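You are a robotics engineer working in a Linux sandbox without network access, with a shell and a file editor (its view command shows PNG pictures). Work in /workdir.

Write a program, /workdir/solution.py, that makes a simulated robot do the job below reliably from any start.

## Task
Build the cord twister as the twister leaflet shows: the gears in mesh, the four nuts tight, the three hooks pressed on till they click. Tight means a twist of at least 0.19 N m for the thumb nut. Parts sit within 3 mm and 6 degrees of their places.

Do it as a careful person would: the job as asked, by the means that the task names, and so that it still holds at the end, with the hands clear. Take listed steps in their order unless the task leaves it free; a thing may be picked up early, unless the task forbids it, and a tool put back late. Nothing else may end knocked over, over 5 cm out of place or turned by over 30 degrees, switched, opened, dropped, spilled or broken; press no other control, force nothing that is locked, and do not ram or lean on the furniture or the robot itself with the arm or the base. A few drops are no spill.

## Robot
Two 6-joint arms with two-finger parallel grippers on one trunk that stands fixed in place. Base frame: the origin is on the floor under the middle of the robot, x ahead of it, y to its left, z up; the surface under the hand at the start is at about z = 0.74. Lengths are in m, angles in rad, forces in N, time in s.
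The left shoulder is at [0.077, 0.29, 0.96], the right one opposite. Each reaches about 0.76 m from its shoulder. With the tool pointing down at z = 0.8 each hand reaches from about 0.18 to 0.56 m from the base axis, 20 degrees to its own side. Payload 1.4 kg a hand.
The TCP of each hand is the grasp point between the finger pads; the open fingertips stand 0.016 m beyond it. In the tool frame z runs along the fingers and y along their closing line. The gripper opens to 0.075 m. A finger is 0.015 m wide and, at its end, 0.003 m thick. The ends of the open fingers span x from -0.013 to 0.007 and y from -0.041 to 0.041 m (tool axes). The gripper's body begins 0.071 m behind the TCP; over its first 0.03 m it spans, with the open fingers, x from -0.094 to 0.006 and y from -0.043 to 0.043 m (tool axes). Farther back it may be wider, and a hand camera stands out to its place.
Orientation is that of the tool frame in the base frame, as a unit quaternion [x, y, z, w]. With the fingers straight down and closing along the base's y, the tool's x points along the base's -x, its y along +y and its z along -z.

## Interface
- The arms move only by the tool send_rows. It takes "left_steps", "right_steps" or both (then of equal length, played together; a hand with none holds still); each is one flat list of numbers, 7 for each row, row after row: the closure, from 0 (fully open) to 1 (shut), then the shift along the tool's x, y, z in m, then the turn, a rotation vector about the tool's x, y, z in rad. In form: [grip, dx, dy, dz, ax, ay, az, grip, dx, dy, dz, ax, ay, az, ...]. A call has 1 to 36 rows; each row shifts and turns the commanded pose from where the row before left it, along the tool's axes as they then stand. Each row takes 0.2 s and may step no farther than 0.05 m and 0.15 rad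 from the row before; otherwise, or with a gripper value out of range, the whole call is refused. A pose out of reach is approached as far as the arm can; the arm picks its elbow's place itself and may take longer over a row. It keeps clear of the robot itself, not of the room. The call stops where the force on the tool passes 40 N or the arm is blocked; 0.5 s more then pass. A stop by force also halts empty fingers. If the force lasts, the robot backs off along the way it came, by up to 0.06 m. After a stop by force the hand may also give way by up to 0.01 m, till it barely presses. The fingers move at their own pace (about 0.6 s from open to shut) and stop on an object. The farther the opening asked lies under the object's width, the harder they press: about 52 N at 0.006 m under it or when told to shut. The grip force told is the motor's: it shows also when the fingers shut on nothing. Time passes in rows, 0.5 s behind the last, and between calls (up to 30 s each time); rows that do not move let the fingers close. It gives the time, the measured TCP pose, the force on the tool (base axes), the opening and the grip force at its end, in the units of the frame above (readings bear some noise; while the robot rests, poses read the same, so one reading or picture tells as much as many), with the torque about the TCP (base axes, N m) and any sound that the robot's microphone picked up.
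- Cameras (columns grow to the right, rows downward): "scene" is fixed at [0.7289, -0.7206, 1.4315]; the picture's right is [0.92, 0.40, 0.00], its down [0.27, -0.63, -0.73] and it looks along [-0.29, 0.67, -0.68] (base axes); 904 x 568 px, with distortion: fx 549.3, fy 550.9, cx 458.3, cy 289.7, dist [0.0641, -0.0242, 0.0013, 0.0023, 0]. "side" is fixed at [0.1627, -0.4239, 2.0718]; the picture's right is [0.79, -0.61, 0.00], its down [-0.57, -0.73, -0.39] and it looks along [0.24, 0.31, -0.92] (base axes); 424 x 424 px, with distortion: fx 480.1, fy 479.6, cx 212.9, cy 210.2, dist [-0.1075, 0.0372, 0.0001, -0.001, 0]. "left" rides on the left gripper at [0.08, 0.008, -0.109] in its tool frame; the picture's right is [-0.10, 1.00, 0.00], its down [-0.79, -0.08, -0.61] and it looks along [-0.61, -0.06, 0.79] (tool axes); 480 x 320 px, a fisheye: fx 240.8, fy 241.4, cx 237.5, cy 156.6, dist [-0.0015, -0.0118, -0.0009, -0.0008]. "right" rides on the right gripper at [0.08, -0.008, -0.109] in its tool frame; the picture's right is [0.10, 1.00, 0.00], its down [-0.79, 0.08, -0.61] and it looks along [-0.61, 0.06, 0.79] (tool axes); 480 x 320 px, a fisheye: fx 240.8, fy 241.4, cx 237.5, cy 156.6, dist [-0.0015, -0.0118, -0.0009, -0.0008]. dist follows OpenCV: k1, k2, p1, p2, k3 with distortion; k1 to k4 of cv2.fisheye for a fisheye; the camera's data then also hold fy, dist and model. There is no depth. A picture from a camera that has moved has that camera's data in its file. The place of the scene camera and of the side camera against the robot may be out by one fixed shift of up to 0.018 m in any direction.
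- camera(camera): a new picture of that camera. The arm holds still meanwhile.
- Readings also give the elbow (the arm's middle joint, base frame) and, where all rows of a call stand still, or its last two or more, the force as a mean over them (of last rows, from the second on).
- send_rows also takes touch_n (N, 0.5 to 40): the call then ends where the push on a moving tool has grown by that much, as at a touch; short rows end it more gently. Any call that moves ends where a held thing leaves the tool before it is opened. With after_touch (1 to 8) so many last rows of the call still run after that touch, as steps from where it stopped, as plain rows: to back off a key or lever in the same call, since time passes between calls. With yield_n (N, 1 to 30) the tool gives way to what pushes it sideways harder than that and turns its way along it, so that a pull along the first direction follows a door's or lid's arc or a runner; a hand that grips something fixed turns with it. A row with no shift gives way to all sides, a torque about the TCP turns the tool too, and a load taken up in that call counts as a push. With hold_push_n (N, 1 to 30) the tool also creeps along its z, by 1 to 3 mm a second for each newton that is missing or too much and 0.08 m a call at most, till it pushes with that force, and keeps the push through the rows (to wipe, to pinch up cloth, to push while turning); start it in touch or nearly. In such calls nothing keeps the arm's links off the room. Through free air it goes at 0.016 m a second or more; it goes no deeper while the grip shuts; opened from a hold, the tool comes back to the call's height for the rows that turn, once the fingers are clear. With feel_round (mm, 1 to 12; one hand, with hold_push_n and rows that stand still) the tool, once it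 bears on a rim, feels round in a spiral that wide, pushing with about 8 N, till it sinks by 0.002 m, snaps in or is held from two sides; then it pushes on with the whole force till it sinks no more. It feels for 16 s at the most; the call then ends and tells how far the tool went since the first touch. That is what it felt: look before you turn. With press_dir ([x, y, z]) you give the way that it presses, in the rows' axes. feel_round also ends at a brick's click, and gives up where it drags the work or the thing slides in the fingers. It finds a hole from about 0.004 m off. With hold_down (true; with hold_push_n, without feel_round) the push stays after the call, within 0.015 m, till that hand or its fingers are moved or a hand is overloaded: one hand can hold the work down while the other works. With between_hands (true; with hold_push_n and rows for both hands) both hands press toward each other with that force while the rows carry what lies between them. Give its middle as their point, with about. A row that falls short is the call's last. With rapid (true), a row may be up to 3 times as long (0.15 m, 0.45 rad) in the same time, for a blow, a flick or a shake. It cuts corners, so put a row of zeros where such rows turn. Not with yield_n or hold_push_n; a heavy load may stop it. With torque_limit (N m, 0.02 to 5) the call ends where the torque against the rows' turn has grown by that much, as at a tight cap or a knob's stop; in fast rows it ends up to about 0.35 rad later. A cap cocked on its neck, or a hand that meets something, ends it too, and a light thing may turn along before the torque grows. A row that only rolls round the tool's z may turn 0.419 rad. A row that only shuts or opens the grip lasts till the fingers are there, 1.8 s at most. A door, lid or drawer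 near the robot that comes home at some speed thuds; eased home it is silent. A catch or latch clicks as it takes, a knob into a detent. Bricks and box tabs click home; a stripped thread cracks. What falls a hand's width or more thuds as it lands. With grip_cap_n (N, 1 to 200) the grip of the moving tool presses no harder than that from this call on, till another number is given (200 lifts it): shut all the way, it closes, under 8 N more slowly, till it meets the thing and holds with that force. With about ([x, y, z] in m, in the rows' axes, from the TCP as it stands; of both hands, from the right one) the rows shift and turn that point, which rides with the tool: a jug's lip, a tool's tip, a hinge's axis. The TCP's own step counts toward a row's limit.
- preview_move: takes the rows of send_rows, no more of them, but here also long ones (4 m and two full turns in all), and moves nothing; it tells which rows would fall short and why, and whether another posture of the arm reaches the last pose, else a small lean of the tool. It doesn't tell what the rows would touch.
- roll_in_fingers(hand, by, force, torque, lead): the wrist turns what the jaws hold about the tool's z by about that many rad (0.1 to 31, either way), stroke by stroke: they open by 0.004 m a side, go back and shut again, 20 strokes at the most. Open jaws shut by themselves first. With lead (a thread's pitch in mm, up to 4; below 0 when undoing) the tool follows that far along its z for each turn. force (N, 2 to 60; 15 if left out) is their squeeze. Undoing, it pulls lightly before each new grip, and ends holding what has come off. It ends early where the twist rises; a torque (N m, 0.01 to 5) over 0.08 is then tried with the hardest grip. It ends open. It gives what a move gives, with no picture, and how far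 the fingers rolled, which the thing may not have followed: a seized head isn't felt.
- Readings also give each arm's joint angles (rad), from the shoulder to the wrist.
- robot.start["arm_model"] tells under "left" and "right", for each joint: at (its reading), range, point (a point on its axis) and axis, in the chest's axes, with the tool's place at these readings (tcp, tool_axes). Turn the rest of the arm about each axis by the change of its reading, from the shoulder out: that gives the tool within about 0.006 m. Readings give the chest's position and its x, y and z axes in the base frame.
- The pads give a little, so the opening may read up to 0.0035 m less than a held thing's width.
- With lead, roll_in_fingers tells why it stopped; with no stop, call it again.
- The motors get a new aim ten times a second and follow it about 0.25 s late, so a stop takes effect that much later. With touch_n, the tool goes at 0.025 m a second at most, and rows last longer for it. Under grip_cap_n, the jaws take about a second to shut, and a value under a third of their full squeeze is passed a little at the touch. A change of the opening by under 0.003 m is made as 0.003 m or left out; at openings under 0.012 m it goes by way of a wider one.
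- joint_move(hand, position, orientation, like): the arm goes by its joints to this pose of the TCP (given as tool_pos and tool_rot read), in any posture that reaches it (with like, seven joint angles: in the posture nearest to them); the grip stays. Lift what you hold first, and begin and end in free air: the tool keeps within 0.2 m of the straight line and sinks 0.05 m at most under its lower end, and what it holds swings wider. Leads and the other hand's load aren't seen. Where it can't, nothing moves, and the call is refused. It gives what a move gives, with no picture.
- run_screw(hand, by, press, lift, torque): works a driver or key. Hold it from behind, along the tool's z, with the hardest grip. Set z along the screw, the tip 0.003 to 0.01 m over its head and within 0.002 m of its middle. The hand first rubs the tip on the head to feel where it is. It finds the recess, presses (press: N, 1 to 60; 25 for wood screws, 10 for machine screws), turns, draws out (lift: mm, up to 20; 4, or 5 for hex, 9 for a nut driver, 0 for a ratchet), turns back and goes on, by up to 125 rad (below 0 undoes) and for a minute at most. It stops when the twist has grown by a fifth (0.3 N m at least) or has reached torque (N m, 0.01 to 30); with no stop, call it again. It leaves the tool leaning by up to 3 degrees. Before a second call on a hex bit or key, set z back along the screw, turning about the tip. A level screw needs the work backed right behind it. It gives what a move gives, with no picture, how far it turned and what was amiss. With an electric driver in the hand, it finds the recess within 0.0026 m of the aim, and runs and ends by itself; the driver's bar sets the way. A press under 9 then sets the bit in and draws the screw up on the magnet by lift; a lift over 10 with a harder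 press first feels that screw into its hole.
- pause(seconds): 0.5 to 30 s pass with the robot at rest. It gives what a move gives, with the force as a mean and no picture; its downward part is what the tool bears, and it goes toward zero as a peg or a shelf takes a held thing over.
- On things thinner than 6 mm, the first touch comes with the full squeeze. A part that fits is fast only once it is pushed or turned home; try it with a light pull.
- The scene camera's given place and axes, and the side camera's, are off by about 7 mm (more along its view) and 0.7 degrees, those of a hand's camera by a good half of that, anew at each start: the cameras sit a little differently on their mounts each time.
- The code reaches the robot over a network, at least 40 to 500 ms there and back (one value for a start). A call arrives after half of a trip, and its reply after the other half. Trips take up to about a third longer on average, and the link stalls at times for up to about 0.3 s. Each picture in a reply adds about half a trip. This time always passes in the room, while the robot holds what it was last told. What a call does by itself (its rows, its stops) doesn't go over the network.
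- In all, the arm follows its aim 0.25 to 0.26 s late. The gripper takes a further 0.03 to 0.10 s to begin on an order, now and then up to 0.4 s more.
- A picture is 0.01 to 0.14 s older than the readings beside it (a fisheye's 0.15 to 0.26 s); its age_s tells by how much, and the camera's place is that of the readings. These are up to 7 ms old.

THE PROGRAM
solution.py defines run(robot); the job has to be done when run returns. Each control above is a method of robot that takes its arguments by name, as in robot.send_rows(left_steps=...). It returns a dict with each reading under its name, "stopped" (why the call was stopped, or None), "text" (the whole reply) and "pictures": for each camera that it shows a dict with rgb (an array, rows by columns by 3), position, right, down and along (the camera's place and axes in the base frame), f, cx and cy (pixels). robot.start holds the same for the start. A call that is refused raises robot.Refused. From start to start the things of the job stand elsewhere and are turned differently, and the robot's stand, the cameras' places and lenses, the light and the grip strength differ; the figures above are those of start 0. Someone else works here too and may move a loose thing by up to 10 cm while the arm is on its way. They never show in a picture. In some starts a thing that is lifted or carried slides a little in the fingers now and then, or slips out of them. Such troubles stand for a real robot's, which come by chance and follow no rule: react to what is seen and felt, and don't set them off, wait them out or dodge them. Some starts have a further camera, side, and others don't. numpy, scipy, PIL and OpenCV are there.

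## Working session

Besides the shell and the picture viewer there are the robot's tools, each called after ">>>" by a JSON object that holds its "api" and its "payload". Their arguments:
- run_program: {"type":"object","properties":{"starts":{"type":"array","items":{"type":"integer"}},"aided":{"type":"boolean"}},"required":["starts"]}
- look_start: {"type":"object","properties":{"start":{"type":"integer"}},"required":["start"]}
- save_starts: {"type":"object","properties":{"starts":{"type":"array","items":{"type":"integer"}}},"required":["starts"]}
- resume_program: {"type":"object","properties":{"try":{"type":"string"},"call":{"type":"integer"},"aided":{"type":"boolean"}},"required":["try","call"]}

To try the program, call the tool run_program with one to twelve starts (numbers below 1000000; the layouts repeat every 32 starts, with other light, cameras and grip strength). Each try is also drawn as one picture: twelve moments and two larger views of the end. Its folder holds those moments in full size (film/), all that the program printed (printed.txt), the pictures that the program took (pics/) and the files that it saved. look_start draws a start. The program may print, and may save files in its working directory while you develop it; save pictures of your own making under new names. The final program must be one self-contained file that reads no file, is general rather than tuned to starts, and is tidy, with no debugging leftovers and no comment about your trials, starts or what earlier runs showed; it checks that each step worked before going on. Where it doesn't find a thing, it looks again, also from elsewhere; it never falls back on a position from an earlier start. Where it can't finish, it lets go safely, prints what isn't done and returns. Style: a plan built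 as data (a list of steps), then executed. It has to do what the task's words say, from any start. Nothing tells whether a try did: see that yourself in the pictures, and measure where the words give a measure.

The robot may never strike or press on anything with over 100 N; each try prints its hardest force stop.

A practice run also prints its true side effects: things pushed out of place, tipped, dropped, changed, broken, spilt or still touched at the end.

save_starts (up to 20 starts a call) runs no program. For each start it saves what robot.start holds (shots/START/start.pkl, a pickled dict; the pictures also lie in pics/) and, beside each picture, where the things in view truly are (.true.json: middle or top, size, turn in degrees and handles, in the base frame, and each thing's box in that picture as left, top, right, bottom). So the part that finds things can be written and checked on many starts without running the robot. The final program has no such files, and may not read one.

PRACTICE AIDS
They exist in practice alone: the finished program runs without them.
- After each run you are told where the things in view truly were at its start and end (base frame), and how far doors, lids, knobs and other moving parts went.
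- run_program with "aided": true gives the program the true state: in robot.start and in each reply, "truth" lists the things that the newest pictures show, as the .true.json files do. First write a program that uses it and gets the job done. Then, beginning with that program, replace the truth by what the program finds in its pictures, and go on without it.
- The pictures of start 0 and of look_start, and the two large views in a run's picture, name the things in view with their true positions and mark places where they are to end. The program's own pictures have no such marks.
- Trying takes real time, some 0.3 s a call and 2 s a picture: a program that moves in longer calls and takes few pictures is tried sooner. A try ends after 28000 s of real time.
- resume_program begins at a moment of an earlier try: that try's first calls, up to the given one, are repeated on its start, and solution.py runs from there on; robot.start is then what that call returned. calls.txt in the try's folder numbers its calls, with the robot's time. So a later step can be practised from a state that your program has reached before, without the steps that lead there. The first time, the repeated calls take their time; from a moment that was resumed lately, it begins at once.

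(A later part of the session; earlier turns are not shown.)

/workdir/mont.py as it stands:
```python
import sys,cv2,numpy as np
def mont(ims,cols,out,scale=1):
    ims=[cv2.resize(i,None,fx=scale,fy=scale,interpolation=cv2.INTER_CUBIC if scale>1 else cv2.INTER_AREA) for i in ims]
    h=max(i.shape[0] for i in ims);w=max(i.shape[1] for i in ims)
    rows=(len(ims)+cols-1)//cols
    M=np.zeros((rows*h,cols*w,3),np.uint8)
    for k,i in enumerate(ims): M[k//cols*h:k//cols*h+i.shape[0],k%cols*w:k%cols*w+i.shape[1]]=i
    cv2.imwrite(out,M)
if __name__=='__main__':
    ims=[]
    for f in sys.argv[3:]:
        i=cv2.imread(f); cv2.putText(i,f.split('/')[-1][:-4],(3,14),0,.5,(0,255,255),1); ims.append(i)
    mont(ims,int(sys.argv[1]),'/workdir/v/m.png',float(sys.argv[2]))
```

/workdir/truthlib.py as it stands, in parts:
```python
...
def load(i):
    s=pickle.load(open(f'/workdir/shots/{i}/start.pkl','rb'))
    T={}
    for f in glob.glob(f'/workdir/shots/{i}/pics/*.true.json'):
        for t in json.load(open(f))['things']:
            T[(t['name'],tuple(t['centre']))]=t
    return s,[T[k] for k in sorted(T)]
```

>>> {"api": "run_program", "payload": {"starts": [5,7,0,3], "aided": true}}

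```text
start 5: the program ran to its end; ended at 145 s after 93 calls; force stops 0; side effects: none; picture: runs/005_start5/film.png
truly, at the start (base frame, m): drive gear middle [0.539, 0.395, 0.783], turned 103.0 degrees; small gear middle [0.415, 0.29, 0.8], turned -90.0 degrees; small gear middle [0.355, 0.29, 0.8], turned -90.0 degrees; small gear middle [0.295, 0.29, 0.8], turned -90.0 degrees; spacer middle [0.373, -0.033, 0.766], turned 15.0 degrees; spacer middle [0.323, -0.025, 0.766], turned -96.0 degrees; spacer middle [0.312, -0.184, 0.766], turned 34.0 degrees; spacer middle [0.307, -0.138, 0.766], turned 159.0 degrees; gear cover middle [0.472, -0.107, 0.775], turned -90.0 degrees; thumb nut middle [0.322, 0.023, 0.755], turned -70.0 degrees; thumb nut middle [0.229, 0.132, 0.751], turned 63.0 degrees; thumb nut middle [0.341, -0.265, 0.747], turned 42.0 degrees; thumb nut middle [0.396, -0.224, 0.747], turned -178.0 degrees; strand hook middle [0.257, 0.218, 0.756], turned 117.0 degrees; strand hook middle [0.284, 0.355, 0.756], turned -38.0 degrees; strand hook middle [0.274, 0.396, 0.756], turned 25.0 degrees
truly, at the end (base frame, m): drive gear middle [0.539, 0.395, 0.783], turned 103.0 degrees; small gear middle [0.415, 0.29, 0.8], turned -90.0 degrees; small gear middle [0.355, 0.29, 0.8], turned -90.0 degrees; small gear middle [0.295, 0.29, 0.8], turned -90.0 degrees; spacer middle [0.373, -0.033, 0.766], turned 15.0 degrees; spacer middle [0.323, -0.025, 0.766], turned -96.0 degrees; spacer middle [0.312, -0.184, 0.766], turned 34.0 degrees; spacer middle [0.307, -0.138, 0.766], turned 159.0 degrees; gear cover middle [0.472, -0.107, 0.775], turned -90.0 degrees; thumb nut middle [0.322, 0.023, 0.755], turned -70.0 degrees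; thumb nut middle [0.229, 0.132, 0.751], turned 63.0 degrees; thumb nut middle [0.341, -0.265, 0.747], turned 42.0 degrees; thumb nut middle [0.396, -0.224, 0.747], turned -178.0 degrees; strand hook middle [0.257, 0.218, 0.756], turned 117.0 degrees; strand hook middle [0.284, 0.355, 0.756], turned -38.0 degrees; strand hook middle [0.274, 0.396, 0.756], turned 25.0 degrees
75
 left 7 t 62.1 err [ 0.5 -0.5 -0.9] [-0.3  0.1 -0.1] [0.7, -1.3, 0.9] None 0.075
 left 4 t 64.5 err [-0.7  1.6 -1.2] [-0.2  0.   0.1] [-0.1, -0.6, -0.4] None 0.075
 left 6 t 67.1 err [-1.  -2.   2.6] [-0.3  0.1 -0. ] [-1.3, 1.5, 0.9] None 0.075
 left 5 t 69.7 err [ 1.1  1.1 -1.2] [ 0.1 -0.2  0.4] [-2.0, 0.4, -1.5] None 0.075
 left 9 t 73.0 err [-0.7 -0.4 -0.9] [0.2 0.1 0.4] [1.1, -0.3, -0.2] None 0.075
 left 8 t 76.0 err [ 2.5 -1.4 -1.3] [-0.2  0.   0.3] [-1.9, -1.3, -0.2] None 0.075
 left 1 t 77.0 err [ 2.6 -1.5 -1.3] [-0.3  0.   0.3] [-1.9, -0.4, 0.0] None 0.075
 right 10 t 80.0 err [ 0.4  1.5 -0.1] [0.5 0.  0.4] [-2.4, -1.8, -1.4] None 0.075
 right 14 t 84.3 err [-0.2  0.7  0.6] [ 0.   0.3 -0.3] [0.5, -0.6, 0.0] None 0.075
 right 3 t 86.5 err [0.2 0.9 1.4] [ 0.2 -0.2 -0.2] [-2.0, -0.6, 0.4] None 0.075
 right 8 t 89.7 err [0.8 1.7 0.3] [0.3 0.1 0.1] [-1.0, -2.2, 0.4] None 0.075
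 right 5 t 92.2 err [ 0.4  1.1 -0.3] [ 0.1  0.  -0.4] [-0.4, -1.0, -1.8] None 0.075
 right 9 t 95.5 err [ 0.1 -0.1  1.1] [ 0.1 -0.  -0.1] [-1.2, -1.9, -1.3] None 0.075
 right 2 t 97.5 err [-0.2  0.1  0.8] [0.  0.1 0. ] [0.3, 1.4, 0.0] None 0.075
 right 3 t 99.6 err [-0.5 -1.3  1.2] [ 0.1 -0.  -0.5] [-0.5, -0.5, 0.7] None 0.075
 right 12 t 103.7 err [1.1 0.3 1.1] [-0.3 -0.  -0.5] [-0.9, -0.1, -0.6] None 0.075
 right 11 t 107.4 err [1.4 0.6 2. ] [ 0.5  0.  -0.1] [0.6, -0.9, 0.2] None 0.075
 right 5 t 109.9 err [1.1 0.6 0.6] [-0.1  0.2 -0.4] [1.6, 0.1, -0.1] None 0.075
 right 6 t 112.6 err [0.1 1.3 3.4] [ 0.  -0.1 -0. ] [-1.0, -1.5, -0.3] None 0.075
 right 10 t 116.2 err [0.6 0.8 0.2] [-0.1 -0.  -0.3] [-1.0, -0.4, 0.2] None 0.075
 right 4 t 118.5 err [0.9 1.3 0.5] [-0.3  0.4 -0. ] [0.4, 0.5, -0.9] None 0.075
 right 3 t 120.7 err [ 1.7  1.8 -0.2] [ 0.1  0.1 -0.1] [-0.1, 0.7, 0.1] None 0.075
 right 7 t 123.6 err [-0.1  2.5  1.4] [0.1 0.  0.2] [-1.7, -1.0, -1.1] None 0.075
 right 4 t 125.9 err [0.5 1.8 0.9] [ 0.2 -0.1 -0.2] [-1.2, -0.6, -0.4] None 0.075
 right 6 t 128.7 err [-0.5  1.  -1.8] [-0.3  0.  -0.2] [-0.5, 0.2, -1.1] None 0.075
 right 8 t 131.8 err [1.1 1.  0.5] [ 0.   0.2 -0.3] [-1.6, -1.6, -1.2] None 0.075
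 right 12 t 135.7 err [0.2 1.9 2. ] [ 0.1  0.1 -0. ] [-1.4, -1.0, 0.5] None 0.075
 right 5 t 138.3 err [-0.   0.3 -0.5] [ 0.   0.2 -0.2] [1.0, 1.5, -0.3] None 0.075
 right 5 t 140.8 err [2.1 2.  1.7] [-0.  -0.5 -0.1] [-0.8, -1.1, -0.3] None 0.075
 right 11 t 144.3 err [ 2.3  2.1 -1.4] [ 0.2  0.1 -0.1] [0.5, -0.3, -0.3] None 0.075
wall 1798334071.0413404 85.67370367050171

start 7: the program ran to its end; ended at 138 s after 93 calls; force stops 0; side effects: none; picture: runs/005_start7/film.png
truly, at the start (base frame, m): drive gear middle [0.581, 0.222, 0.77], turned 176.0 degrees; small gear middle [0.465, 0.29, 0.8], turned -90.0 degrees; small gear middle [0.405, 0.29, 0.8], turned -90.0 degrees; small gear middle [0.345, 0.29, 0.8], turned -90.0 degrees; spacer middle [0.292, -0.017, 0.766], turned -21.0 degrees; spacer middle [0.59, 0.166, 0.766], turned 3.0 degrees; spacer middle [0.313, -0.17, 0.766], turned 28.0 degrees; spacer middle [0.426, -0.115, 0.766], turned -74.0 degrees; gear cover middle [0.522, -0.107, 0.775], turned -90.0 degrees; thumb nut middle [0.555, -0.022, 0.755], turned 2.0 degrees; thumb nut middle [0.287, 0.049, 0.755], turned 135.0 degrees; thumb nut middle [0.306, -0.284, 0.747], turned -61.0 degrees; thumb nut middle [0.361, -0.253, 0.747], turned -33.0 degrees; strand hook middle [0.282, 0.25, 0.75], turned 128.0 degrees; strand hook middle [0.29, 0.309, 0.756], turned 166.0 degrees; strand hook middle [0.285, 0.337, 0.756], turned -91.0 degrees
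truly, at the end (base frame, m): drive gear middle [0.581, 0.222, 0.77], turned 176.0 degrees; small gear middle [0.465, 0.29, 0.8], turned -90.0 degrees; small gear middle [0.405, 0.29, 0.8], turned -90.0 degrees; small gear middle [0.345, 0.29, 0.8], turned -90.0 degrees; spacer middle [0.292, -0.017, 0.766], turned -21.0 degrees; spacer middle [0.59, 0.166, 0.766], turned 3.0 degrees; spacer middle [0.313, -0.17, 0.766], turned 28.0 degrees; spacer middle [0.426, -0.115, 0.766], turned -74.0 degrees; gear cover middle [0.522, -0.107, 0.775], turned -90.0 degrees; thumb nut middle [0.555, -0.022, 0.755], turned 2.0 degrees; thumb nut middle [0.287, 0.049, 0.755], turned 135.0 degrees; thumb nut middle [0.306, -0.284, 0.747], turned -61.0 degrees; thumb nut middle [0.361, -0.253, 0.747], turned -33.0 degrees; strand hook middle [0.282, 0.25, 0.75], turned 128.0 degrees; strand hook middle [0.29, 0.309, 0.756], turned 166.0 degrees; strand hook middle [0.285, 0.337, 0.756], turned -91.0 degrees
eft 7 t 59.2 err [0.6 0.1 0.7] [-0.1 -0.2 -0. ] [-1.8, 0.3, 0.0] None 0.075
 left 6 t 61.9 err [ 1.1 -0.9  2. ] [-0.1 -0.  -0. ] [-1.8, 1.6, 0.0] None 0.075
 left 7 t 64.7 err [-0.1  0.2 -0.3] [-0.  0.  0.] [1.2, 0.2, -0.5] None 0.075
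 left 5 t 67.2 err [-0.7  0.5  1.2] [-0.  -0.1  0.3] [-1.1, 0.5, 0.1] None 0.075
 left 2 t 69.1 err [-0.4  0.   0.5] [-0.2 -0.2  0.1] [-1.1, 1.1, 0.1] None 0.075
 left 9 t 72.2 err [0.6 0.3 0. ] [-0.2 -0.2  0.1] [1.1, -0.3, -0.1] None 0.075
 left 1 t 73.2 err [0.7 0.3 0. ] [-0.2 -0.2  0.1] [0.7, 0.4, -0.1] None 0.075
 right 14 t 77.0 err [0.8 1.2 0.4] [ 0.5 -0.1  0. ] [-1.3, -2.0, 0.1] None 0.075
 right 5 t 79.5 err [-0.1 -0.7 -0.4] [-0.  -0.2 -0.1] [-2.7, -1.7, -0.9] None 0.075
 right 9 t 82.9 err [0.4 1.1 0.6] [ 0.4 -0.4  0.2] [-1.5, -0.5, -0.1] None 0.075
 right 2 t 84.8 err [-0.7  0.1 -0.8] [-0.2  0.1  0.1] [0.8, 1.3, 1.6] None 0.075
 right 12 t 88.8 err [-0.3  0.1 -0.8] [ 0.1 -0.2 -0.4] [1.7, 0.7, 0.4] None 0.075
 right 8 t 91.9 err [-1.  -0.3 -0. ] [-0.1 -0.   0.2] [0.8, 1.3, 0.2] None 0.075
 right 6 t 94.6 err [0.2 0.4 0.2] [ 0.3 -0.3 -0.2] [-2.7, -1.5, -0.2] None 0.075
 right 4 t 96.8 err [-1.5  0.1 -1.3] [0.2 0.2 0.1] [0.8, -0.1, 0.8] None 0.075
 right 3 t 99.0 err [ 0.   0.3 -0. ] [ 0.  -0.1 -0.2] [-0.8, -1.4, -1.0] None 0.075
 right 7 t 101.8 err [-0.6  0.2 -0.1] [ 0.1  0.1 -0.1] [3.7, 3.1, 0.6] None 0.075
 right 4 t 104.1 err [-0.3  0.1  0.9] [ 0.4 -0.1  0.2] [-1.1, -1.4, -0.1] None 0.075
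 right 6 t 106.9 err [-0.9 -0.8 -1.1] [-0.1 -0.  -0.3] [1.3, 0.6, 0.7] None 0.075
 right 8 t 110.0 err [-0.2 -0.5  0.6] [-0.1  0.  -0.2] [-1.5, -0.1, -0.4] None 0.075
 right 12 t 113.8 err [-0.5 -0.6 -0.1] [ 0.2 -0.1  0.2] [0.9, 1.4, 0.4] None 0.075
 right 5 t 116.3 err [-0.3 -0.8 -1.5] [-0.1 -0.2 -0.3] [2.0, 1.1, 0.4] None 0.075
 right 5 t 118.9 err [ 0.5 -0.8  0.6] [ 0.1 -0.2 -0.2] [-1.6, -1.0, -0.9] None 0.075
 right 4 t 121.2 err [-0.8 -1.3  0.2] [-0.  -0.2 -0.3] [-0.5, 0.4, 0.3] None 0.075
 right 11 t 125.0 err [-0.2 -0.8  0.1] [ 0.3 -0.2  0.1] [-2.1, -1.1, -0.4] None 0.075
 right 2 t 126.9 err [-0.7 -0.6  0.7] [ 0.5 -0.3 -0.4] [-3.3, -2.7, -1.7] None 0.075
 right 8 t 130.0 err [ 0.7 -1.1  0.8] [ 0.1 -0.2 -0.4] [-0.2, 0.1, 0.6] None 0.075
 right 5 t 132.5 err [-0.3  0.3  0.2] [ 0.  -0.3  0.1] [-1.3, -1.3, -0.1] None 0.075
 right 4 t 134.8 err [ 1.1 -0.2 -1.2] [ 0.3 -0.1 -0.1] [1.1, 0.2, 0.1] None 0.075
 right 9 t 137.8 err [-0.9 -0.2 -2. ] [0.2 0.  0.1] [-0.7, -0.1, -1.4] None 0.075
wall 1798334073.1902914 87.81764316558838

start 0: the program ran to its end; ended at 96 s after 93 calls; force stops 0; side effects: none; picture: runs/005_start0/film.png
truly, at the start (base frame, m): drive gear middle [0.637, 0.277, 0.783], turned -48.0 degrees; small gear middle [0.515, 0.14, 0.8], turned -90.0 degrees; small gear middle [0.455, 0.14, 0.8], turned -90.0 degrees; small gear middle [0.395, 0.14, 0.8], turned -90.0 degrees; spacer middle [0.677, -0.11, 0.758], turned 127.0 degrees; spacer middle [0.359, 0.049, 0.766], turned -117.0 degrees; spacer middle [0.396, -0.399, 0.758], turned -148.0 degrees; spacer middle [0.342, -0.395, 0.758], turned 29.0 degrees; gear cover middle [0.572, -0.257, 0.775], turned -90.0 degrees; thumb nut middle [0.406, 0.077, 0.755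], turned -73.0 degrees; thumb nut middle [0.499, -0.155, 0.755], turned -48.0 degrees; thumb nut middle [0.428, -0.299, 0.755], turned -90.0 degrees; thumb nut middle [0.588, -0.422, 0.747], turned -23.0 degrees; strand hook middle [0.363, 0.289, 0.75], turned 6.0 degrees; strand hook middle [0.518, 0.192, 0.756], turned -30.0 degrees; strand hook middle [0.352, 0.196, 0.756], turned 113.0 degrees
truly, at the end (base frame, m): drive gear middle [0.637, 0.277, 0.783], turned -48.0 degrees; small gear middle [0.515, 0.14, 0.8], turned -90.0 degrees; small gear middle [0.455, 0.14, 0.8], turned -90.0 degrees; small gear middle [0.395, 0.14, 0.8], turned -90.0 degrees; spacer middle [0.677, -0.11, 0.758], turned 127.0 degrees; spacer middle [0.359, 0.049, 0.766], turned -117.0 degrees; spacer middle [0.396, -0.399, 0.758], turned -148.0 degrees; spacer middle [0.342, -0.395, 0.758], turned 29.0 degrees; gear cover middle [0.572, -0.257, 0.775], turned -90.0 degrees; thumb nut middle [0.406, 0.077, 0.755], turned -73.0 degrees; thumb nut middle [0.499, -0.155, 0.755], turned -48.0 degrees; thumb nut middle [0.428, -0.299, 0.755], turned -90.0 degrees; thumb nut middle [0.588, -0.422, 0.747], turned -23.0 degrees; strand hook middle [0.363, 0.289, 0.75], turned 6.0 degrees; strand hook middle [0.518, 0.192, 0.756], turned -30.0 degrees; strand hook middle [0.352, 0.196, 0.756], turned 113.0 degrees
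0.1 -0.7] [-0.2  0.2  0. ] [-0.9, 1.9, -0.9] None 0.0749
 left 4 t 40.8 err [-1.2  0.1 -0.4] [-0.1  0.1  0. ] [-1.0, 0.6, -1.4] None 0.0749
 left 2 t 42.1 err [-0.9  0.2  1.7] [ 0.1  0.1 -0. ] [-1.4, 1.1, -1.0] None 0.0749
 left 7 t 44.5 err [-0.3  0.6  0.9] [ 0.  -0.3  0.2] [-0.7, -0.5, 0.7] None 0.0749
 left 8 t 46.9 err [-1.7 -0.7 -1.6] [-0.2 -0.1 -0. ] [-0.2, 0.6, -0.3] None 0.0749
 left 9 t 49.4 err [ 1.1  0.3 -0.1] [0.1 0.  0.2] [0.3, 0.3, -1.6] None 0.0749
 left 1 t 50.2 err [ 1.1  0.4 -0.1] [0.1 0.  0.3] [1.1, 1.0, 0.6] None 0.0749
 right 10 t 52.9 err [-2.2  4.3  0.4] [-0.  -0.1  0.5] [-0.8, -0.6, -0.4] None 0.0749
 right 5 t 54.8 err [ 0.1 -0.3 -1.6] [-0.1  0.2 -0.1] [-0.7, -0.4, 0.0] None 0.0749
 right 5 t 56.7 err [-0.4 -0.7 -0.2] [-0.2 -0.1 -0.3] [0.2, 0.6, 0.3] None 0.0749
 right 3 t 58.2 err [ 0.1 -0.6 -0.4] [ 0.4  0.1 -0. ] [-1.3, -0.9, -0.3] None 0.0749
 right 2 t 59.5 err [-2.7 -2.4 -0.9] [-0.4 -0.   0.2] [-2.2, -1.2, -1.1] None 0.0749
 right 5 t 61.4 err [-1.4 -0.6  2.4] [-0.3  0.  -0.1] [0.7, -0.3, 0.0] None 0.0749
 right 14 t 65.1 err [0.4 0.5 0.5] [ 0.1 -0.   0.1] [-3.8, -2.2, -0.4] None 0.0749
 right 4 t 66.8 err [-0.7 -1.   0. ] [-0.5 -0.2 -0.1] [1.6, 0.0, 0.4] None 0.0749
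 right 2 t 68.0 err [1.  0.2 0.9] [-0.1 -0.5 -0.1] [-1.8, -0.6, -0.7] None 0.0749
 right 8 t 70.7 err [-2.2  0.2  0.4] [-0.3 -0.1 -0.1] [2.8, 1.7, 0.4] None 0.0749
 right 5 t 72.6 err [-1.9  1.5  3.4] [-0.2 -0.3  0.3] [-0.5, -0.4, -0.9] None 0.0749
 right 4 t 74.3 err [ 0.4 -0.9  1.6] [-0.2 -0.1 -0. ] [1.9, 0.3, 0.6] None 0.0749
 right 8 t 76.8 err [1.1 0.6 0.4] [ 0.3 -0.3  0.3] [-1.5, -0.1, -0.3] None 0.0749
 right 5 t 78.7 err [ 1.4 -0.7  0.6] [-0.2  0.1  0.2] [-1.7, -0.4, -1.7] None 0.0749
 right 4 t 80.4 err [-0.3  1.8  4.2] [-0.1 -0.2 -0.1] [-2.8, -0.6, -0.4] None 0.0749
 right 2 t 81.7 err [0.5 0.6 2.8] [-0.1  0.1 -0.1] [0.8, -0.8, 1.3] None 0.0749
 right 3 t 83.1 err [-0.1 -0.6  0.6] [-0.4  0.3 -0.1] [-0.5, -0.8, 0.0] None 0.0749
 right 9 t 85.8 err [ 1.   1.1 -1. ] [ 0.1  0.  -0.1] [-0.2, 1.0, -0.1] None 0.0749
 right 6 t 87.9 err [ 0.2  0.1 -1.7] [-0.2  0.3  0. ] [0.9, 0.4, -0.3] None 0.0749
 right 5 t 89.8 err [0.1 0.8 4. ] [-0.3  0.  -0.1] [-0.7, 1.2, 1.1] None 0.0749
 right 5 t 91.7 err [ 0.1  1.9 -0.4] [-0.2 -0.1  0.1] [-2.2, -0.3, -0.5] None 0.0749
 right 5 t 93.6 err [-1.5 -0.5  0.8] [-0.1 -0.3 -0.2] [-0.6, 0.2, 0.4] None 0.0749
 right 9 t 96.1 err [-0.1  0.9 -1. ] [0.1 0.  0. ] [1.0, 0.7, -0.3] None 0.0749
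wall 1798334053.4633045 68.10791254043579

start 3: the program ran to its end; ended at 124 s after 93 calls; force stops 0; side effects: none; picture: runs/005_start3/film.png
truly, at the start (base frame, m): drive gear middle [0.637, 0.4, 0.783], turned -104.0 degrees; small gear middle [0.565, 0.29, 0.8], turned -90.0 degrees; small gear middle [0.505, 0.29, 0.8], turned -90.0 degrees; small gear middle [0.445, 0.29, 0.8], turned -90.0 degrees; spacer middle [0.392, -0.043, 0.766], turned -81.0 degrees; spacer middle [0.366, 0.138, 0.748], turned 89.0 degrees; spacer middle [0.435, -0.28, 0.758], turned -43.0 degrees; spacer middle [0.398, -0.273, 0.758], turned -54.0 degrees; gear cover middle [0.622, -0.107, 0.775], turned -90.0 degrees; thumb nut middle [0.695, 0.074, 0.755], turned -175.0 degrees; thumb nut middle [0.675, -0.012, 0.755], turned -162.0 degrees; thumb nut middle [0.44, -0.218, 0.748], turned -152.0 degrees; thumb nut middle [0.554, -0.259, 0.747], turned -162.0 degrees; strand hook middle [0.536, 0.348, 0.756], turned -112.0 degrees; strand hook middle [0.443, 0.152, 0.756], turned -154.0 degrees; strand hook middle [0.404, 0.322, 0.756], turned 47.0 degrees
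truly, at the end (base frame, m): drive gear middle [0.637, 0.4, 0.783], turned -104.0 degrees; small gear middle [0.565, 0.29, 0.8], turned -90.0 degrees; small gear middle [0.505, 0.29, 0.8], turned -90.0 degrees; small gear middle [0.445, 0.29, 0.8], turned -90.0 degrees; spacer middle [0.392, -0.043, 0.766], turned -81.0 degrees; spacer middle [0.366, 0.138, 0.748], turned 89.0 degrees; spacer middle [0.435, -0.28, 0.758], turned -43.0 degrees; spacer middle [0.398, -0.273, 0.758], turned -54.0 degrees; gear cover middle [0.622, -0.107, 0.775], turned -90.0 degrees; thumb nut middle [0.695, 0.074, 0.755], turned -175.0 degrees; thumb nut middle [0.675, -0.012, 0.755], turned -162.0 degrees; thumb nut middle [0.44, -0.218, 0.748], turned -152.0 degrees; thumb nut middle [0.554, -0.259, 0.747], turned -162.0 degrees; strand hook middle [0.536, 0.348, 0.756], turned -112.0 degrees; strand hook middle [0.443, 0.152, 0.756], turned -154.0 degrees; strand hook middle [0.404, 0.322, 0.756], turned 47.0 degrees
1.1] None 0.075
 left 13 t 53.5 err [ 1.1 -0.   0.4] [ 0.3 -0.2  0.3] [0.4, -0.1, 0.4] None 0.075
 left 2 t 55.5 err [0.1 1.6 0.5] [-0.2 -0.1 -0.1] [-0.1, 0.2, 0.6] None 0.075
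 left 5 t 58.0 err [-0.2  0.5 -0.9] [ 0.4  0.2 -0. ] [1.8, -0.3, -0.5] None 0.075
 left 4 t 60.3 err [-0.5  1.4 -0.6] [-0.1  0.5 -0.1] [1.5, -0.5, 0.1] None 0.075
 left 3 t 62.3 err [ 0.8  0.4 -0.2] [-0. -0. -0.] [-0.4, 0.2, -0.5] None 0.075
 left 8 t 65.2 err [-0.3  0.6  0.5] [ 0.3 -0.2  0.3] [0.6, -0.4, 1.7] None 0.075
 left 1 t 66.2 err [-1.1  1.2  0.7] [0.2 0.1 0.1] [-1.4, 0.2, 0.1] None 0.075
 right 12 t 69.7 err [1.2 3.3 3.1] [ 0.6 -0.4 -0.2] [-3.3, -1.8, -1.0] None 0.075
 right 8 t 72.7 err [0.6 0.4 1.7] [-0.  -0.2 -0.2] [2.0, 1.0, 0.6] None 0.075
 right 8 t 75.8 err [-0.7  1.1 -0.8] [0.  0.2 0.4] [1.5, 0.9, 0.1] None 0.075
 right 3 t 78.0 err [ 0.  -0.4 -1.5] [ 0.  -0.1 -0.3] [2.1, 2.1, -0.2] None 0.075
 right 3 t 80.1 err [-0.3 -0.  -2.4] [0.1 0.2 0.4] [-1.7, -2.4, -1.5] None 0.075
 right 3 t 82.2 err [ 0.2  0.9 -0.6] [-0.2  0.1 -0.3] [0.1, 0.2, -1.1] None 0.075
 right 5 t 84.6 err [-0.8 -0.4 -0.2] [ 0.  -0.  -0.3] [-2.3, -1.7, -0.4] None 0.075
 right 5 t 87.0 err [-0.3 -0.  -1.3] [0.1 0.2 0.2] [-1.3, -0.3, -1.9] None 0.075
 right 5 t 89.5 err [ 0.2 -1.   0.1] [ 0.4 -0.1 -0. ] [1.8, 0.5, 1.3] None 0.075
 right 4 t 91.8 err [-1.6  0.  -0.3] [-0.   0.2  0. ] [0.6, 0.3, 0.8] None 0.075
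 right 4 t 94.1 err [ 1.  -0.1  0.8] [ 0.3 -0.4 -0.2] [-3.7, -0.6, -0.8] None 0.075
 right 7 t 96.9 err [-1.   0.2  1.9] [ 0.2 -0.1  0.3] [1.1, 1.4, 0.8] None 0.075
 right 3 t 99.3 err [ 0.7 -1.7  1.4] [ 0.3  0.1 -0. ] [0.2, -0.3, 0.5] None 0.075
 right 3 t 101.3 err [-0.9 -1.8 -2.2] [-0.3  0.2 -0.1] [1.5, 1.0, 0.5] None 0.075
 right 3 t 103.4 err [0.7 2.4 0.8] [0.2 0.1 0.2] [-1.0, 0.1, 1.1] None 0.075
 right 2 t 105.2 err [ 0.7  2.6 -0.3] [-0.1  0.2  0.4] [2.8, 1.6, -1.1] None 0.075
 right 7 t 108.1 err [ 0.7  0.7 -0.2] [-0.  -0.3 -0.3] [-3.0, -0.9, -0.9] None 0.075
 right 6 t 110.8 err [-1.   1.3  0.6] [ 0.  -0.3  0.3] [0.1, 0.2, 0.5] None 0.075
 right 2 t 112.8 err [-1.1 -1.1 -0.9] [-0.  -0.2 -0.2] [-2.3, -0.7, -0.7] None 0.075
 right 3 t 114.9 err [-0.7 -2.1 -0.7] [-0.2  0.2 -0. ] [2.2, 1.6, 0.4] None 0.075
 right 4 t 117.2 err [ 1.5 -1.5 -0.3] [-0.  -0.  -0.3] [-4.4, -1.4, -0.7] None 0.075
 right 5 t 120.0 err [ 2.   0.1 -0.2] [0.6 0.  0.6] [-1.8, -1.2, 0.2] None 0.075
 right 13 t 123.8 err [-1.   2.1 -0.1] [0.3 0.  0.1] [-0.8, 0.1, -0.9] None 0.075
wall 1798334061.2747862 75.88092684745789
```

```bash
cd /workdir
cat > dev/v0.py <<'E'
import numpy as np, cv2, pickle
from scipy.spatial.transform import Rotation as Rot
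from scipy.ndimage import map_coordinates
np.set_printoptions(precision=4,suppress=True,linewidth=200)
def rv(v): return cv2.Rodrigues(np.array(v,float))[0]
def lg(R): return Rot.from_matrix(R[:3,:3]).as_rotvec()
def mk(R=np.eye(3),t=(0,0,0)):
    T=np.eye(4);T[:3,:3]=R;T[:3,3]=t;return T
def tw(x): return mk(rv(x[3:6]),x[:3])
def inv(T): return mk(T[:3,:3].T,-T[:3,:3].T@T[:3,3])
def ap(T,P): return np.asarray(P)@T[:3,:3].T+T[:3,3]
class Cam:
    def __init__(s,p):
        s.p=p; s.rgb=p['rgb']; s.f=np.array([p['f'],p['fy']]); s.c=np.array([p['cx'],p['cy']]); s.k=np.array(p['dist']); s.fish=p['model']=='fisheye'
        s.T=mk(Rot.from_matrix(np.array([p['right'],p['down'],p['along']]).T).as_matrix(),p['position'])
        s.im=cv2.GaussianBlur(s.rgb.astype(np.float32),(0,0),.7)
    def proj(s,P):
        x,y,z=P[...,0],P[...,1],P[...,2];k=s.k
        if s.fish:
            r=np.hypot(x,y)+1e-12;t=np.arctan2(r,z);t2=t*t
            g=t*(1+t2*(k[0]+t2*(k[1]+t2*(k[2]+t2*k[3]))))/r
            return np.stack([x*g,y*g],-1)*s.f+s.c
        x=x/z;y=y/z;r2=x*x+y*y;g=1+r2*(k[0]+r2*(k[1]+r2*k[4]))
        return np.stack([x*g+2*k[2]*x*y+k[3]*(r2+2*x*x),y*g+k[2]*(r2+2*y*y)+2*k[3]*x*y],-1)*s.f+s.c
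    def ray(s,uv):
        uv=np.asarray(uv,float).reshape(-1,1,2);K=np.array([[s.f[0],0,s.c[0]],[0,s.f[1],s.c[1]],[0,0,1]])
        n=(cv2.fisheye.undistortPoints(uv,K,s.k) if s.fish else cv2.undistortPoints(uv,K,s.k)).reshape(-1,2)
        d=np.c_[n,np.ones(len(n))];return d/np.linalg.norm(d,axis=1)[:,None]
def pics(run,h=None):
    L=pickle.load(open(f'/workdir/runs/{run}/log.pkl','rb'))
    return L[0][1],[(l[1],Cam(l[2]['pictures'][l[1]]),l[3]) for l in L if l[0]=='pic' and (h is None or l[1]==h)]
E
cat > dev/t1.py <<'E'
import sys; sys.path[:0]=['/workdir','/workdir/dev']
from v0 import *
from mont import mont
st,P=pics('005_start5')
ims=[]
for h,c,r in P[:44:4]:
    im=c.rgb[:,:,::-1].copy()
    B=np.array([.472,.09,.775])
    pts=[[0,0,0],[.04,0,0],[-.02,.0346,0],[-.02,-.0346,0]]+[[a*.075,b*.075,-.008] for a in(1,-1) for b in (1,-1)]
    for u in c.proj(ap(inv(c.T),B+np.array(pts))): cv2.circle(im,tuple(int(x) for x in u),2,(255,0,255),-1)
    ims.append(im)
mont(ims,4,'/workdir/v/a.png')
E
python3 dev/t1.py
```

```text
(no output)
```

View /workdir/v/a.png

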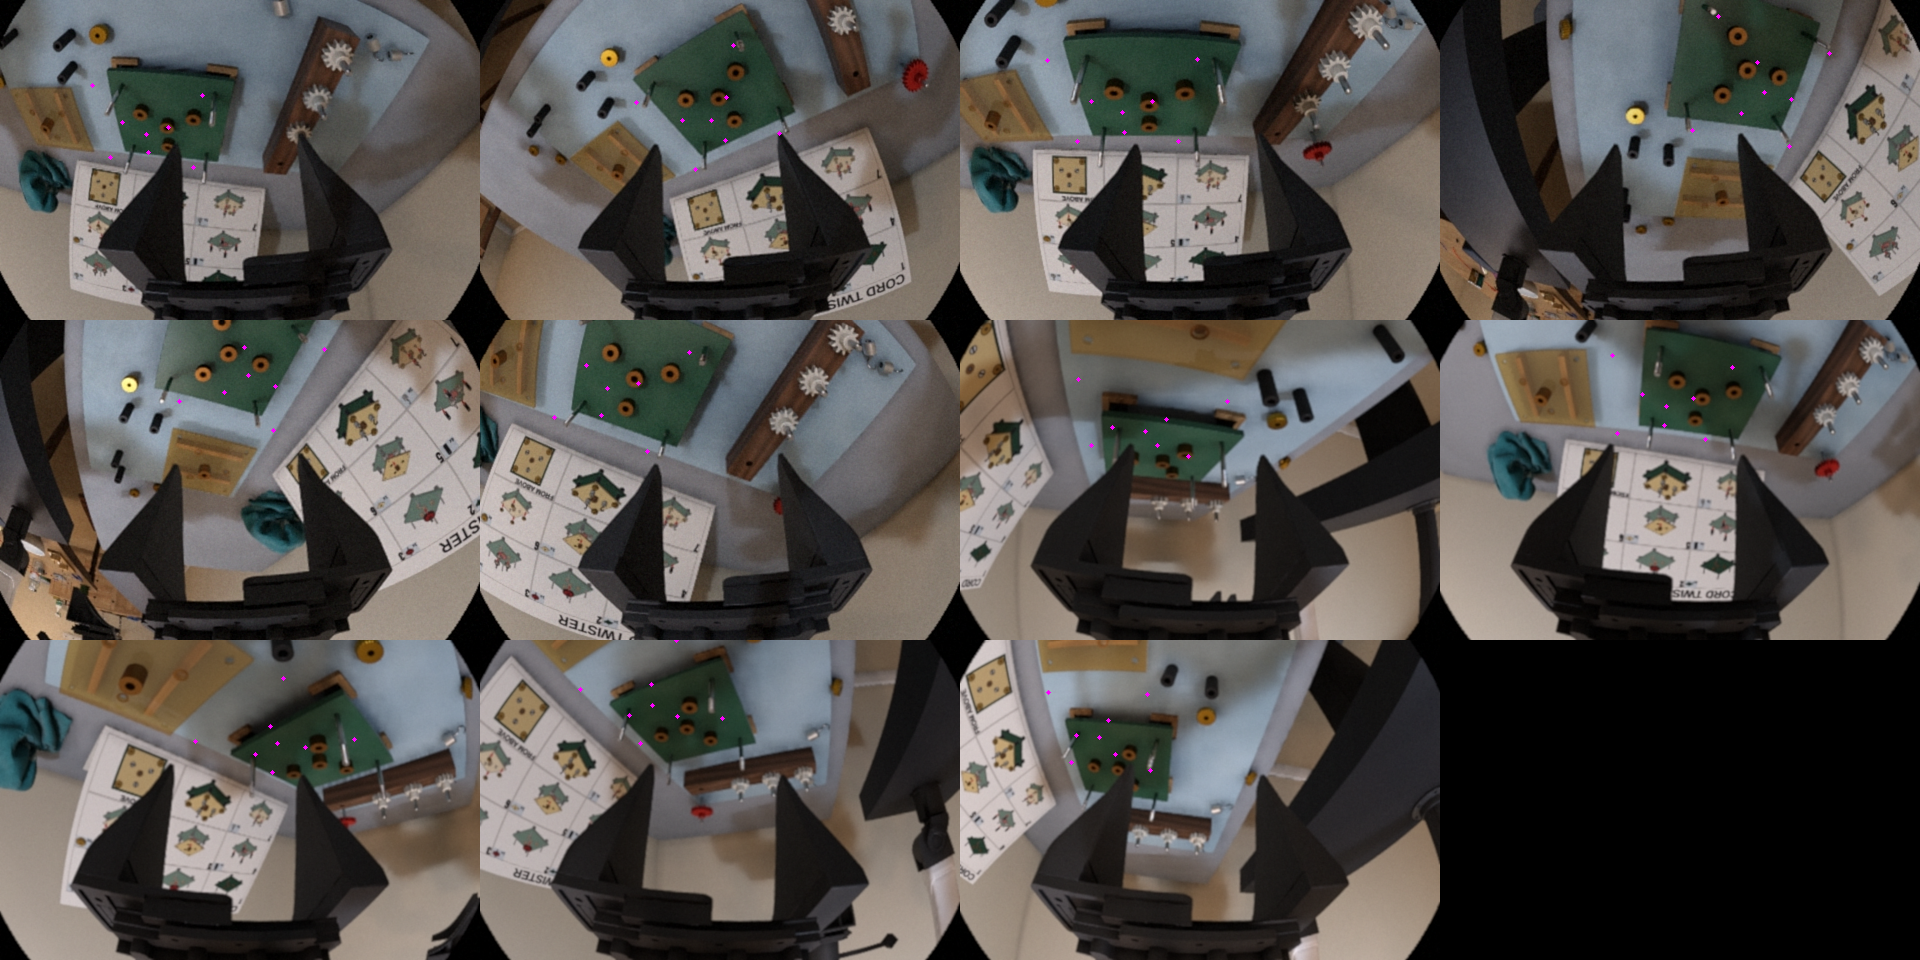

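```bash
cd /workdir; cat > dev/e0.py <<'E'
from v0 import *
class Shape:
    def __init__(s,cyls=(),boxes=(),rings=(),mute=()):
        s.cyls=np.array(cyls,float).reshape(-1,5); s.boxes=np.array(boxes,float).reshape(-1,2,3); s.rings=np.array(rings,float).reshape(-1,5); s.mute=mute
    def edges(s,eye,counts=None):
        P=[];D=[];K=[]
        def circle(x,y,z,r,k,n):
            a=(np.arange(n)+.5)*2*np.pi/n
            P.append(np.c_[x+r*np.cos(a),y+r*np.sin(a),np.full(n,z)]);D.append(np.c_[-np.sin(a),np.cos(a),np.zeros(n)]);K.extend([k]*n)
        def line(a,b,k,n):
            u=(np.arange(n)[:,None]+1)/(n+1)
            P.append(a+(b-a)*u);D.append(np.tile((b-a)/np.linalg.norm(b-a),(n,1)));K.extend([k]*n)
        for i,(x,y,z0,z1,r) in enumerate(s.cyls):
            if r>.0045:
                circle(x,y,z0,r,f'c{i}lo',32);circle(x,y,z1,r,f'c{i}hi',32)
            else: circle(x,y,z1,r,f'c{i}hi',12)
            d=eye[:2]-[x,y];L=np.linalg.norm(d);a=np.arctan2(d[1],d[0]);b=np.arccos(min(r/L,1))
            for t in(a-b,a+b):
                q=[x+r*np.cos(t),y+r*np.sin(t)]
                line(np.r_[q,z0],np.r_[q,z1],f'c{i}s',14 if r<.0045 else 4)
        for i,(x,y,z,r,up) in enumerate(s.rings): circle(x,y,z,r,f'r{i}',16)
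        for i,(lo,hi) in enumerate(s.boxes):
            c=[(lo[0],lo[1]),(hi[0],lo[1]),(hi[0],hi[1]),(lo[0],hi[1])]
            for j in range(4):
                for z,n in((lo[2],'lo'),(hi[2],'hi')): line(np.r_[c[j],z],np.r_[c[(j+1)%4],z],f'b{i}{n}',40)
        return np.vstack(P),np.vstack(D),np.array(K)
    def hides(s,eye,P,m=2e-4):
        V=P-eye;out=np.zeros(len(P),bool);V=np.where(abs(V)<1e-9,1e-9,V)
        for x,y,z0,z1,r in s.cyls:
            e=eye[:2]-[x,y];a=(V[:,:2]**2).sum(1);b=V[:,:2]@e;q=b*b-a*(e@e-(r-m)**2);w=np.sqrt(np.maximum(q,0))
            ta,tb=(z0+m-eye[2])/V[:,2],(z1-m-eye[2])/V[:,2]
            out|=(q>0)&(np.maximum(np.maximum((-b-w)/a,np.minimum(ta,tb)),0)<np.minimum(np.minimum((-b+w)/a,np.maximum(ta,tb)),1))
        for lo,hi in s.boxes:
            ta,tb=(lo+m-eye)/V,(hi-m-eye)/V
            out|=np.maximum(np.minimum(ta,tb).max(1),0)<np.minimum(np.maximum(ta,tb).min(1),1)
        return out
def normals(c,T,P,D):
    u=c.proj(ap(T,P));t=c.proj(ap(T,P+1e-4*D))-u;t/=np.linalg.norm(t,axis=1)[:,None]+1e-12
    return u,np.c_[-t[:,1],t[:,0]]
def samp(im,uv):
    return cv2.remap(im,uv[...,0].astype(np.float32),uv[...,1].astype(np.float32),cv2.INTER_CUBIC,borderMode=cv2.BORDER_REPLICATE)
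def profile(c,u,n,R):
    s=np.arange(-R-.5,R+.51,.5);t=np.c_[n[:,1],-n[:,0]]
    I=sum(samp(c.im,u[:,None]+s[None,:,None]*n[:,None]+k*t[:,None]) for k in(-1,0,1))/3
    g=np.linalg.norm(I[:,2:]-I[:,:-2],axis=2)
    return s[1:-1],g
def find(c,u,n,R,sig):
    s,g=profile(c,u,n,R)
    pk=np.zeros_like(g,bool);pk[:,1:-1]=(g[:,1:-1]>=g[:,:-2])&(g[:,1:-1]>g[:,2:])
    sc=pk*np.minimum(g,25)*np.exp(-.5*(s/sig)**2);j=np.clip(sc.argmax(1),1,len(s)-2);i=np.arange(len(u))
    a,b,d=g[i,j-1],g[i,j],g[i,j+1]
    off=s[j]+.25*(a-d)/np.minimum(a-2*b+d,-1e-6)
    w=(sc.max(1)>0)*np.clip((b-3)/10,0,1)
    return np.where(w>0,off,0),w
def inside(c,u):
    h,w=c.rgb.shape[:2]
    ok=(u[:,0]>3)&(u[:,0]<w-4)&(u[:,1]>3)&(u[:,1]<h-4)
    if c.fish: ok&=np.linalg.norm(u-c.c,axis=1)<240
    if hasattr(c,'mask'): ok[ok]&=~c.mask[u[ok,1].astype(int),u[ok,0].astype(int)]
    return ok
def visible(c,T,shape,keep=None):
    eye=inv(T)[:3,3];P,D,K=shape.edges(eye)
    ok=~shape.hides(eye,P)&inside(c,c.proj(ap(T,P)))
    if keep: ok&=np.array([keep(k) for k in K])
    return P,D,K,ok
def jac(f,x,h=1e-6):
    r=f(x);return r,np.stack([(f(x+h*e)-r)/h for e in np.eye(len(x))],1)
def refine(c,T,shape,sigs=(4,3,2,1.5,1,1,1),keep=None):
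    for sig in sigs:
        P,D,K,ok=visible(c,T,shape,keep);P=P[ok];D=D[ok]
        u,n=normals(c,T,P,D);off,w=find(c,u,n,np.ceil(2.5*sig),sig);m=u+off[:,None]*n
        x=np.zeros(6)
        for it in range(3):
            r,J=jac(lambda x:((c.proj(ap(T@tw(x),P))-m)*n).sum(1),x)
            W=w/(1+(r/(.4*sig))**2);H=J.T@(W[:,None]*J)+np.diag([1e3]*3+[1e2]*3)
            x=x-np.linalg.solve(H,J.T@(W*r))
        T=T@tw(x)
    return T,(w*(abs(r)<.7)).sum()/len(w),np.linalg.inv(H)
def draw(c,T,shape,z=3,keep=None,box=None):
    im=cv2.resize(c.rgb[:,:,::-1],None,fx=z,fy=z,interpolation=cv2.INTER_CUBIC)
    P,D,K,ok=visible(c,T,shape,keep)
    for u in c.proj(ap(T,P[ok])): cv2.circle(im,tuple(int(round(x)) for x in (u+.5)*z-.5),1,(255,0,255),-1)
    return im
def base_shape(g):
    w,th,hb,rb,rh,Rr,S,hs,rs=g
    B=[(0,0)]+[(Rr*np.cos(a),Rr*np.sin(a)) for a in np.radians([0,120,240])]
    return Shape([(x,y,0,hb,rb) for x,y in B]+[(a*S,b*S,0,hs,rs) for a in(1,-1) for b in(1,-1)],[[(-w,-w,-th),(w,w,0)]],[(x,y,hb,rh,1) for x,y in B])
def finger_mask(cams):
    m=np.max([c.im.max(2) for c in cams],0)<95
    n,l=cv2.connectedComponents(m.astype(np.uint8));m=l==l[300,240]
    return cv2.dilate(m.astype(np.uint8),np.ones((7,7),np.uint8))>0
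E
cat > dev/t2.py <<'E'
import sys; sys.path[:0]=['/workdir','/workdir/dev']
from e0 import *
from mont import mont
from scipy.optimize import least_squares
st,PP=pics('005_start5')
g=np.array([.075,.006,.008,.009,.004,.04,.058,.055,.003]);sh=base_shape(g)
def bushes(c):
    im=c.im;o=((im[...,0]-im[...,1])/(im.sum(2)+20)>.08)&(im[...,1]>im[...,2])
    gr=(im[...,1]>1.1*im[...,0])&(im[...,1]>im[...,2])
    n,l,stt,cen=cv2.connectedComponentsWithStats(o.astype(np.uint8));out=[]
    for i in range(1,n):
        if 40<stt[i,4]<1500:
            ring=cv2.dilate((l==i).astype(np.uint8),np.ones((9,9),np.uint8))>cv2.dilate((l==i).astype(np.uint8),np.ones((5,5),np.uint8))
            if gr[ring].mean()>.5: out.append(cen[i])
    return np.array(out)
ims=[]
for h,c,r in PP[:44]:
    b=bushes(c)
    if len(b)!=4: continue
    T0=inv(c.T)@mk(t=[.455,.12,.772]);Q=np.c_[sh.cyls[:4,:2],np.full(4,.007)]
    u=c.proj(ap(T0,Q));u+=b.mean(0)-u.mean(0);m=b[np.linalg.norm(u[:,None]-b,axis=2).argmin(1)]
    x=least_squares(lambda x:np.r_[(c.proj(ap(tw(x)@T0,Q))-m).ravel(),x[:3]/.01,x[3:]/.06],np.zeros(6)).x
    T,q,C=refine(c,tw(x)@T0,sh,sigs=(6,4,3,2,1.5,1,1))
    W=c.T@T;print(h,round(q,2),W[:3,3],np.degrees(lg(W)))
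    ims.append(draw(c,T,sh)[0:560,300:1100])
mont(ims[:4],2,'/workdir/v/a.png')
E
python3 dev/t2.py
```

```text
left 0.51 [0.4389 0.1237 0.7802] [1.1092 3.5414 1.4199]
left 0.62 [0.431  0.1214 0.7892] [2.6821 3.704  1.1131]
left 0.55 [0.4366 0.1223 0.7894] [0.0682 3.1881 0.7912]
left 0.54 [0.4284 0.1241 0.7869] [3.0924 3.8463 0.9302]
left 0.52 [0.4359 0.1209 0.789 ] [2.3716 3.331  1.4186]
left 0.61 [0.4356 0.1237 0.7832] [1.2726 3.6189 1.2372]
left 0.47 [0.4415 0.1201 0.7798] [0.5728 3.3417 0.7243]
left 0.57 [0.4405 0.1202 0.7824] [0.686  3.1674 1.0778]
left 0.51 [0.4322 0.1229 0.7858] [-0.1109  2.5385  0.7491]
left 0.48 [0.4367 0.1212 0.7876] [2.8812 3.1329 0.9547]
left 0.49 [0.4401 0.1182 0.7802] [0.746  3.6216 1.0067]
left 0.56 [0.4331 0.1196 0.7899] [3.0874 3.8696 1.2119]
left 0.52 [0.4406 0.1203 0.7849] [-0.4827  2.4126  1.2037]
left 0.44 [0.4418 0.1143 0.7816] [0.5558 3.8434 0.9754]
left 0.63 [0.4369 0.1185 0.7922] [-1.167   3.318   1.1371]
left 0.67 [0.4345 0.117  0.7894] [2.1888 2.5797 1.3609]
left 0.51 [0.4362 0.1194 0.783 ] [-0.0501  2.7161  0.5417]
left 0.53 [0.4391 0.117  0.7915] [-1.3268  3.2512  1.2757]
left 0.62 [0.439  0.1205 0.7855] [1.2241 3.5942 1.4095]
left 0.48 [0.436  0.117  0.7826] [1.1058 4.1127 1.0869]
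right 0.47 [0.4287 0.119  0.8072] [-0.1261  1.6381 -1.4332]
right 0.45 [0.4389 0.1147 0.8   ] [ 1.5931  0.7148 -0.6916]
right 0.43 [0.4278 0.122  0.7927] [ 1.7124  0.9525 -1.0491]
right 0.58 [0.4377 0.1201 0.8012] [ 1.4507 -0.7894 -0.2846]
right 0.45 [0.4254 0.1245 0.8012] [ 0.6301  1.7753 -0.9997]
right 0.52 [0.4406 0.1177 0.8045] [ 1.7009  0.8617 -1.1356]
right 0.49 [0.4247 0.1259 0.7958] [ 2.1519  2.1755 -1.346 ]
right 0.43 [0.4278 0.1229 0.8004] [ 0.5717  0.5296 -0.991 ]
right 0.48 [0.4411 0.1177 0.7978] [ 1.5514 -1.0209 -0.8447]
right 0.45 [0.4321 0.1182 0.8011] [ 1.9697  1.4086 -0.5343]
right 0.34 [0.429  0.1184 0.7994] [ 3.1091 -0.1878 -1.1276]
right 0.45 [0.4269 0.1254 0.8011] [ 0.9405  1.2487 -1.0417]
right 0.39 [0.4319 0.1157 0.7982] [ 2.3645  0.2908 -1.8205]
right 0.39 [0.4264 0.1272 0.7942] [ 1.9982  1.7303 -1.0498]
right 0.44 [0.4324 0.117  0.8001] [ 2.419   2.385  -1.0562]
```

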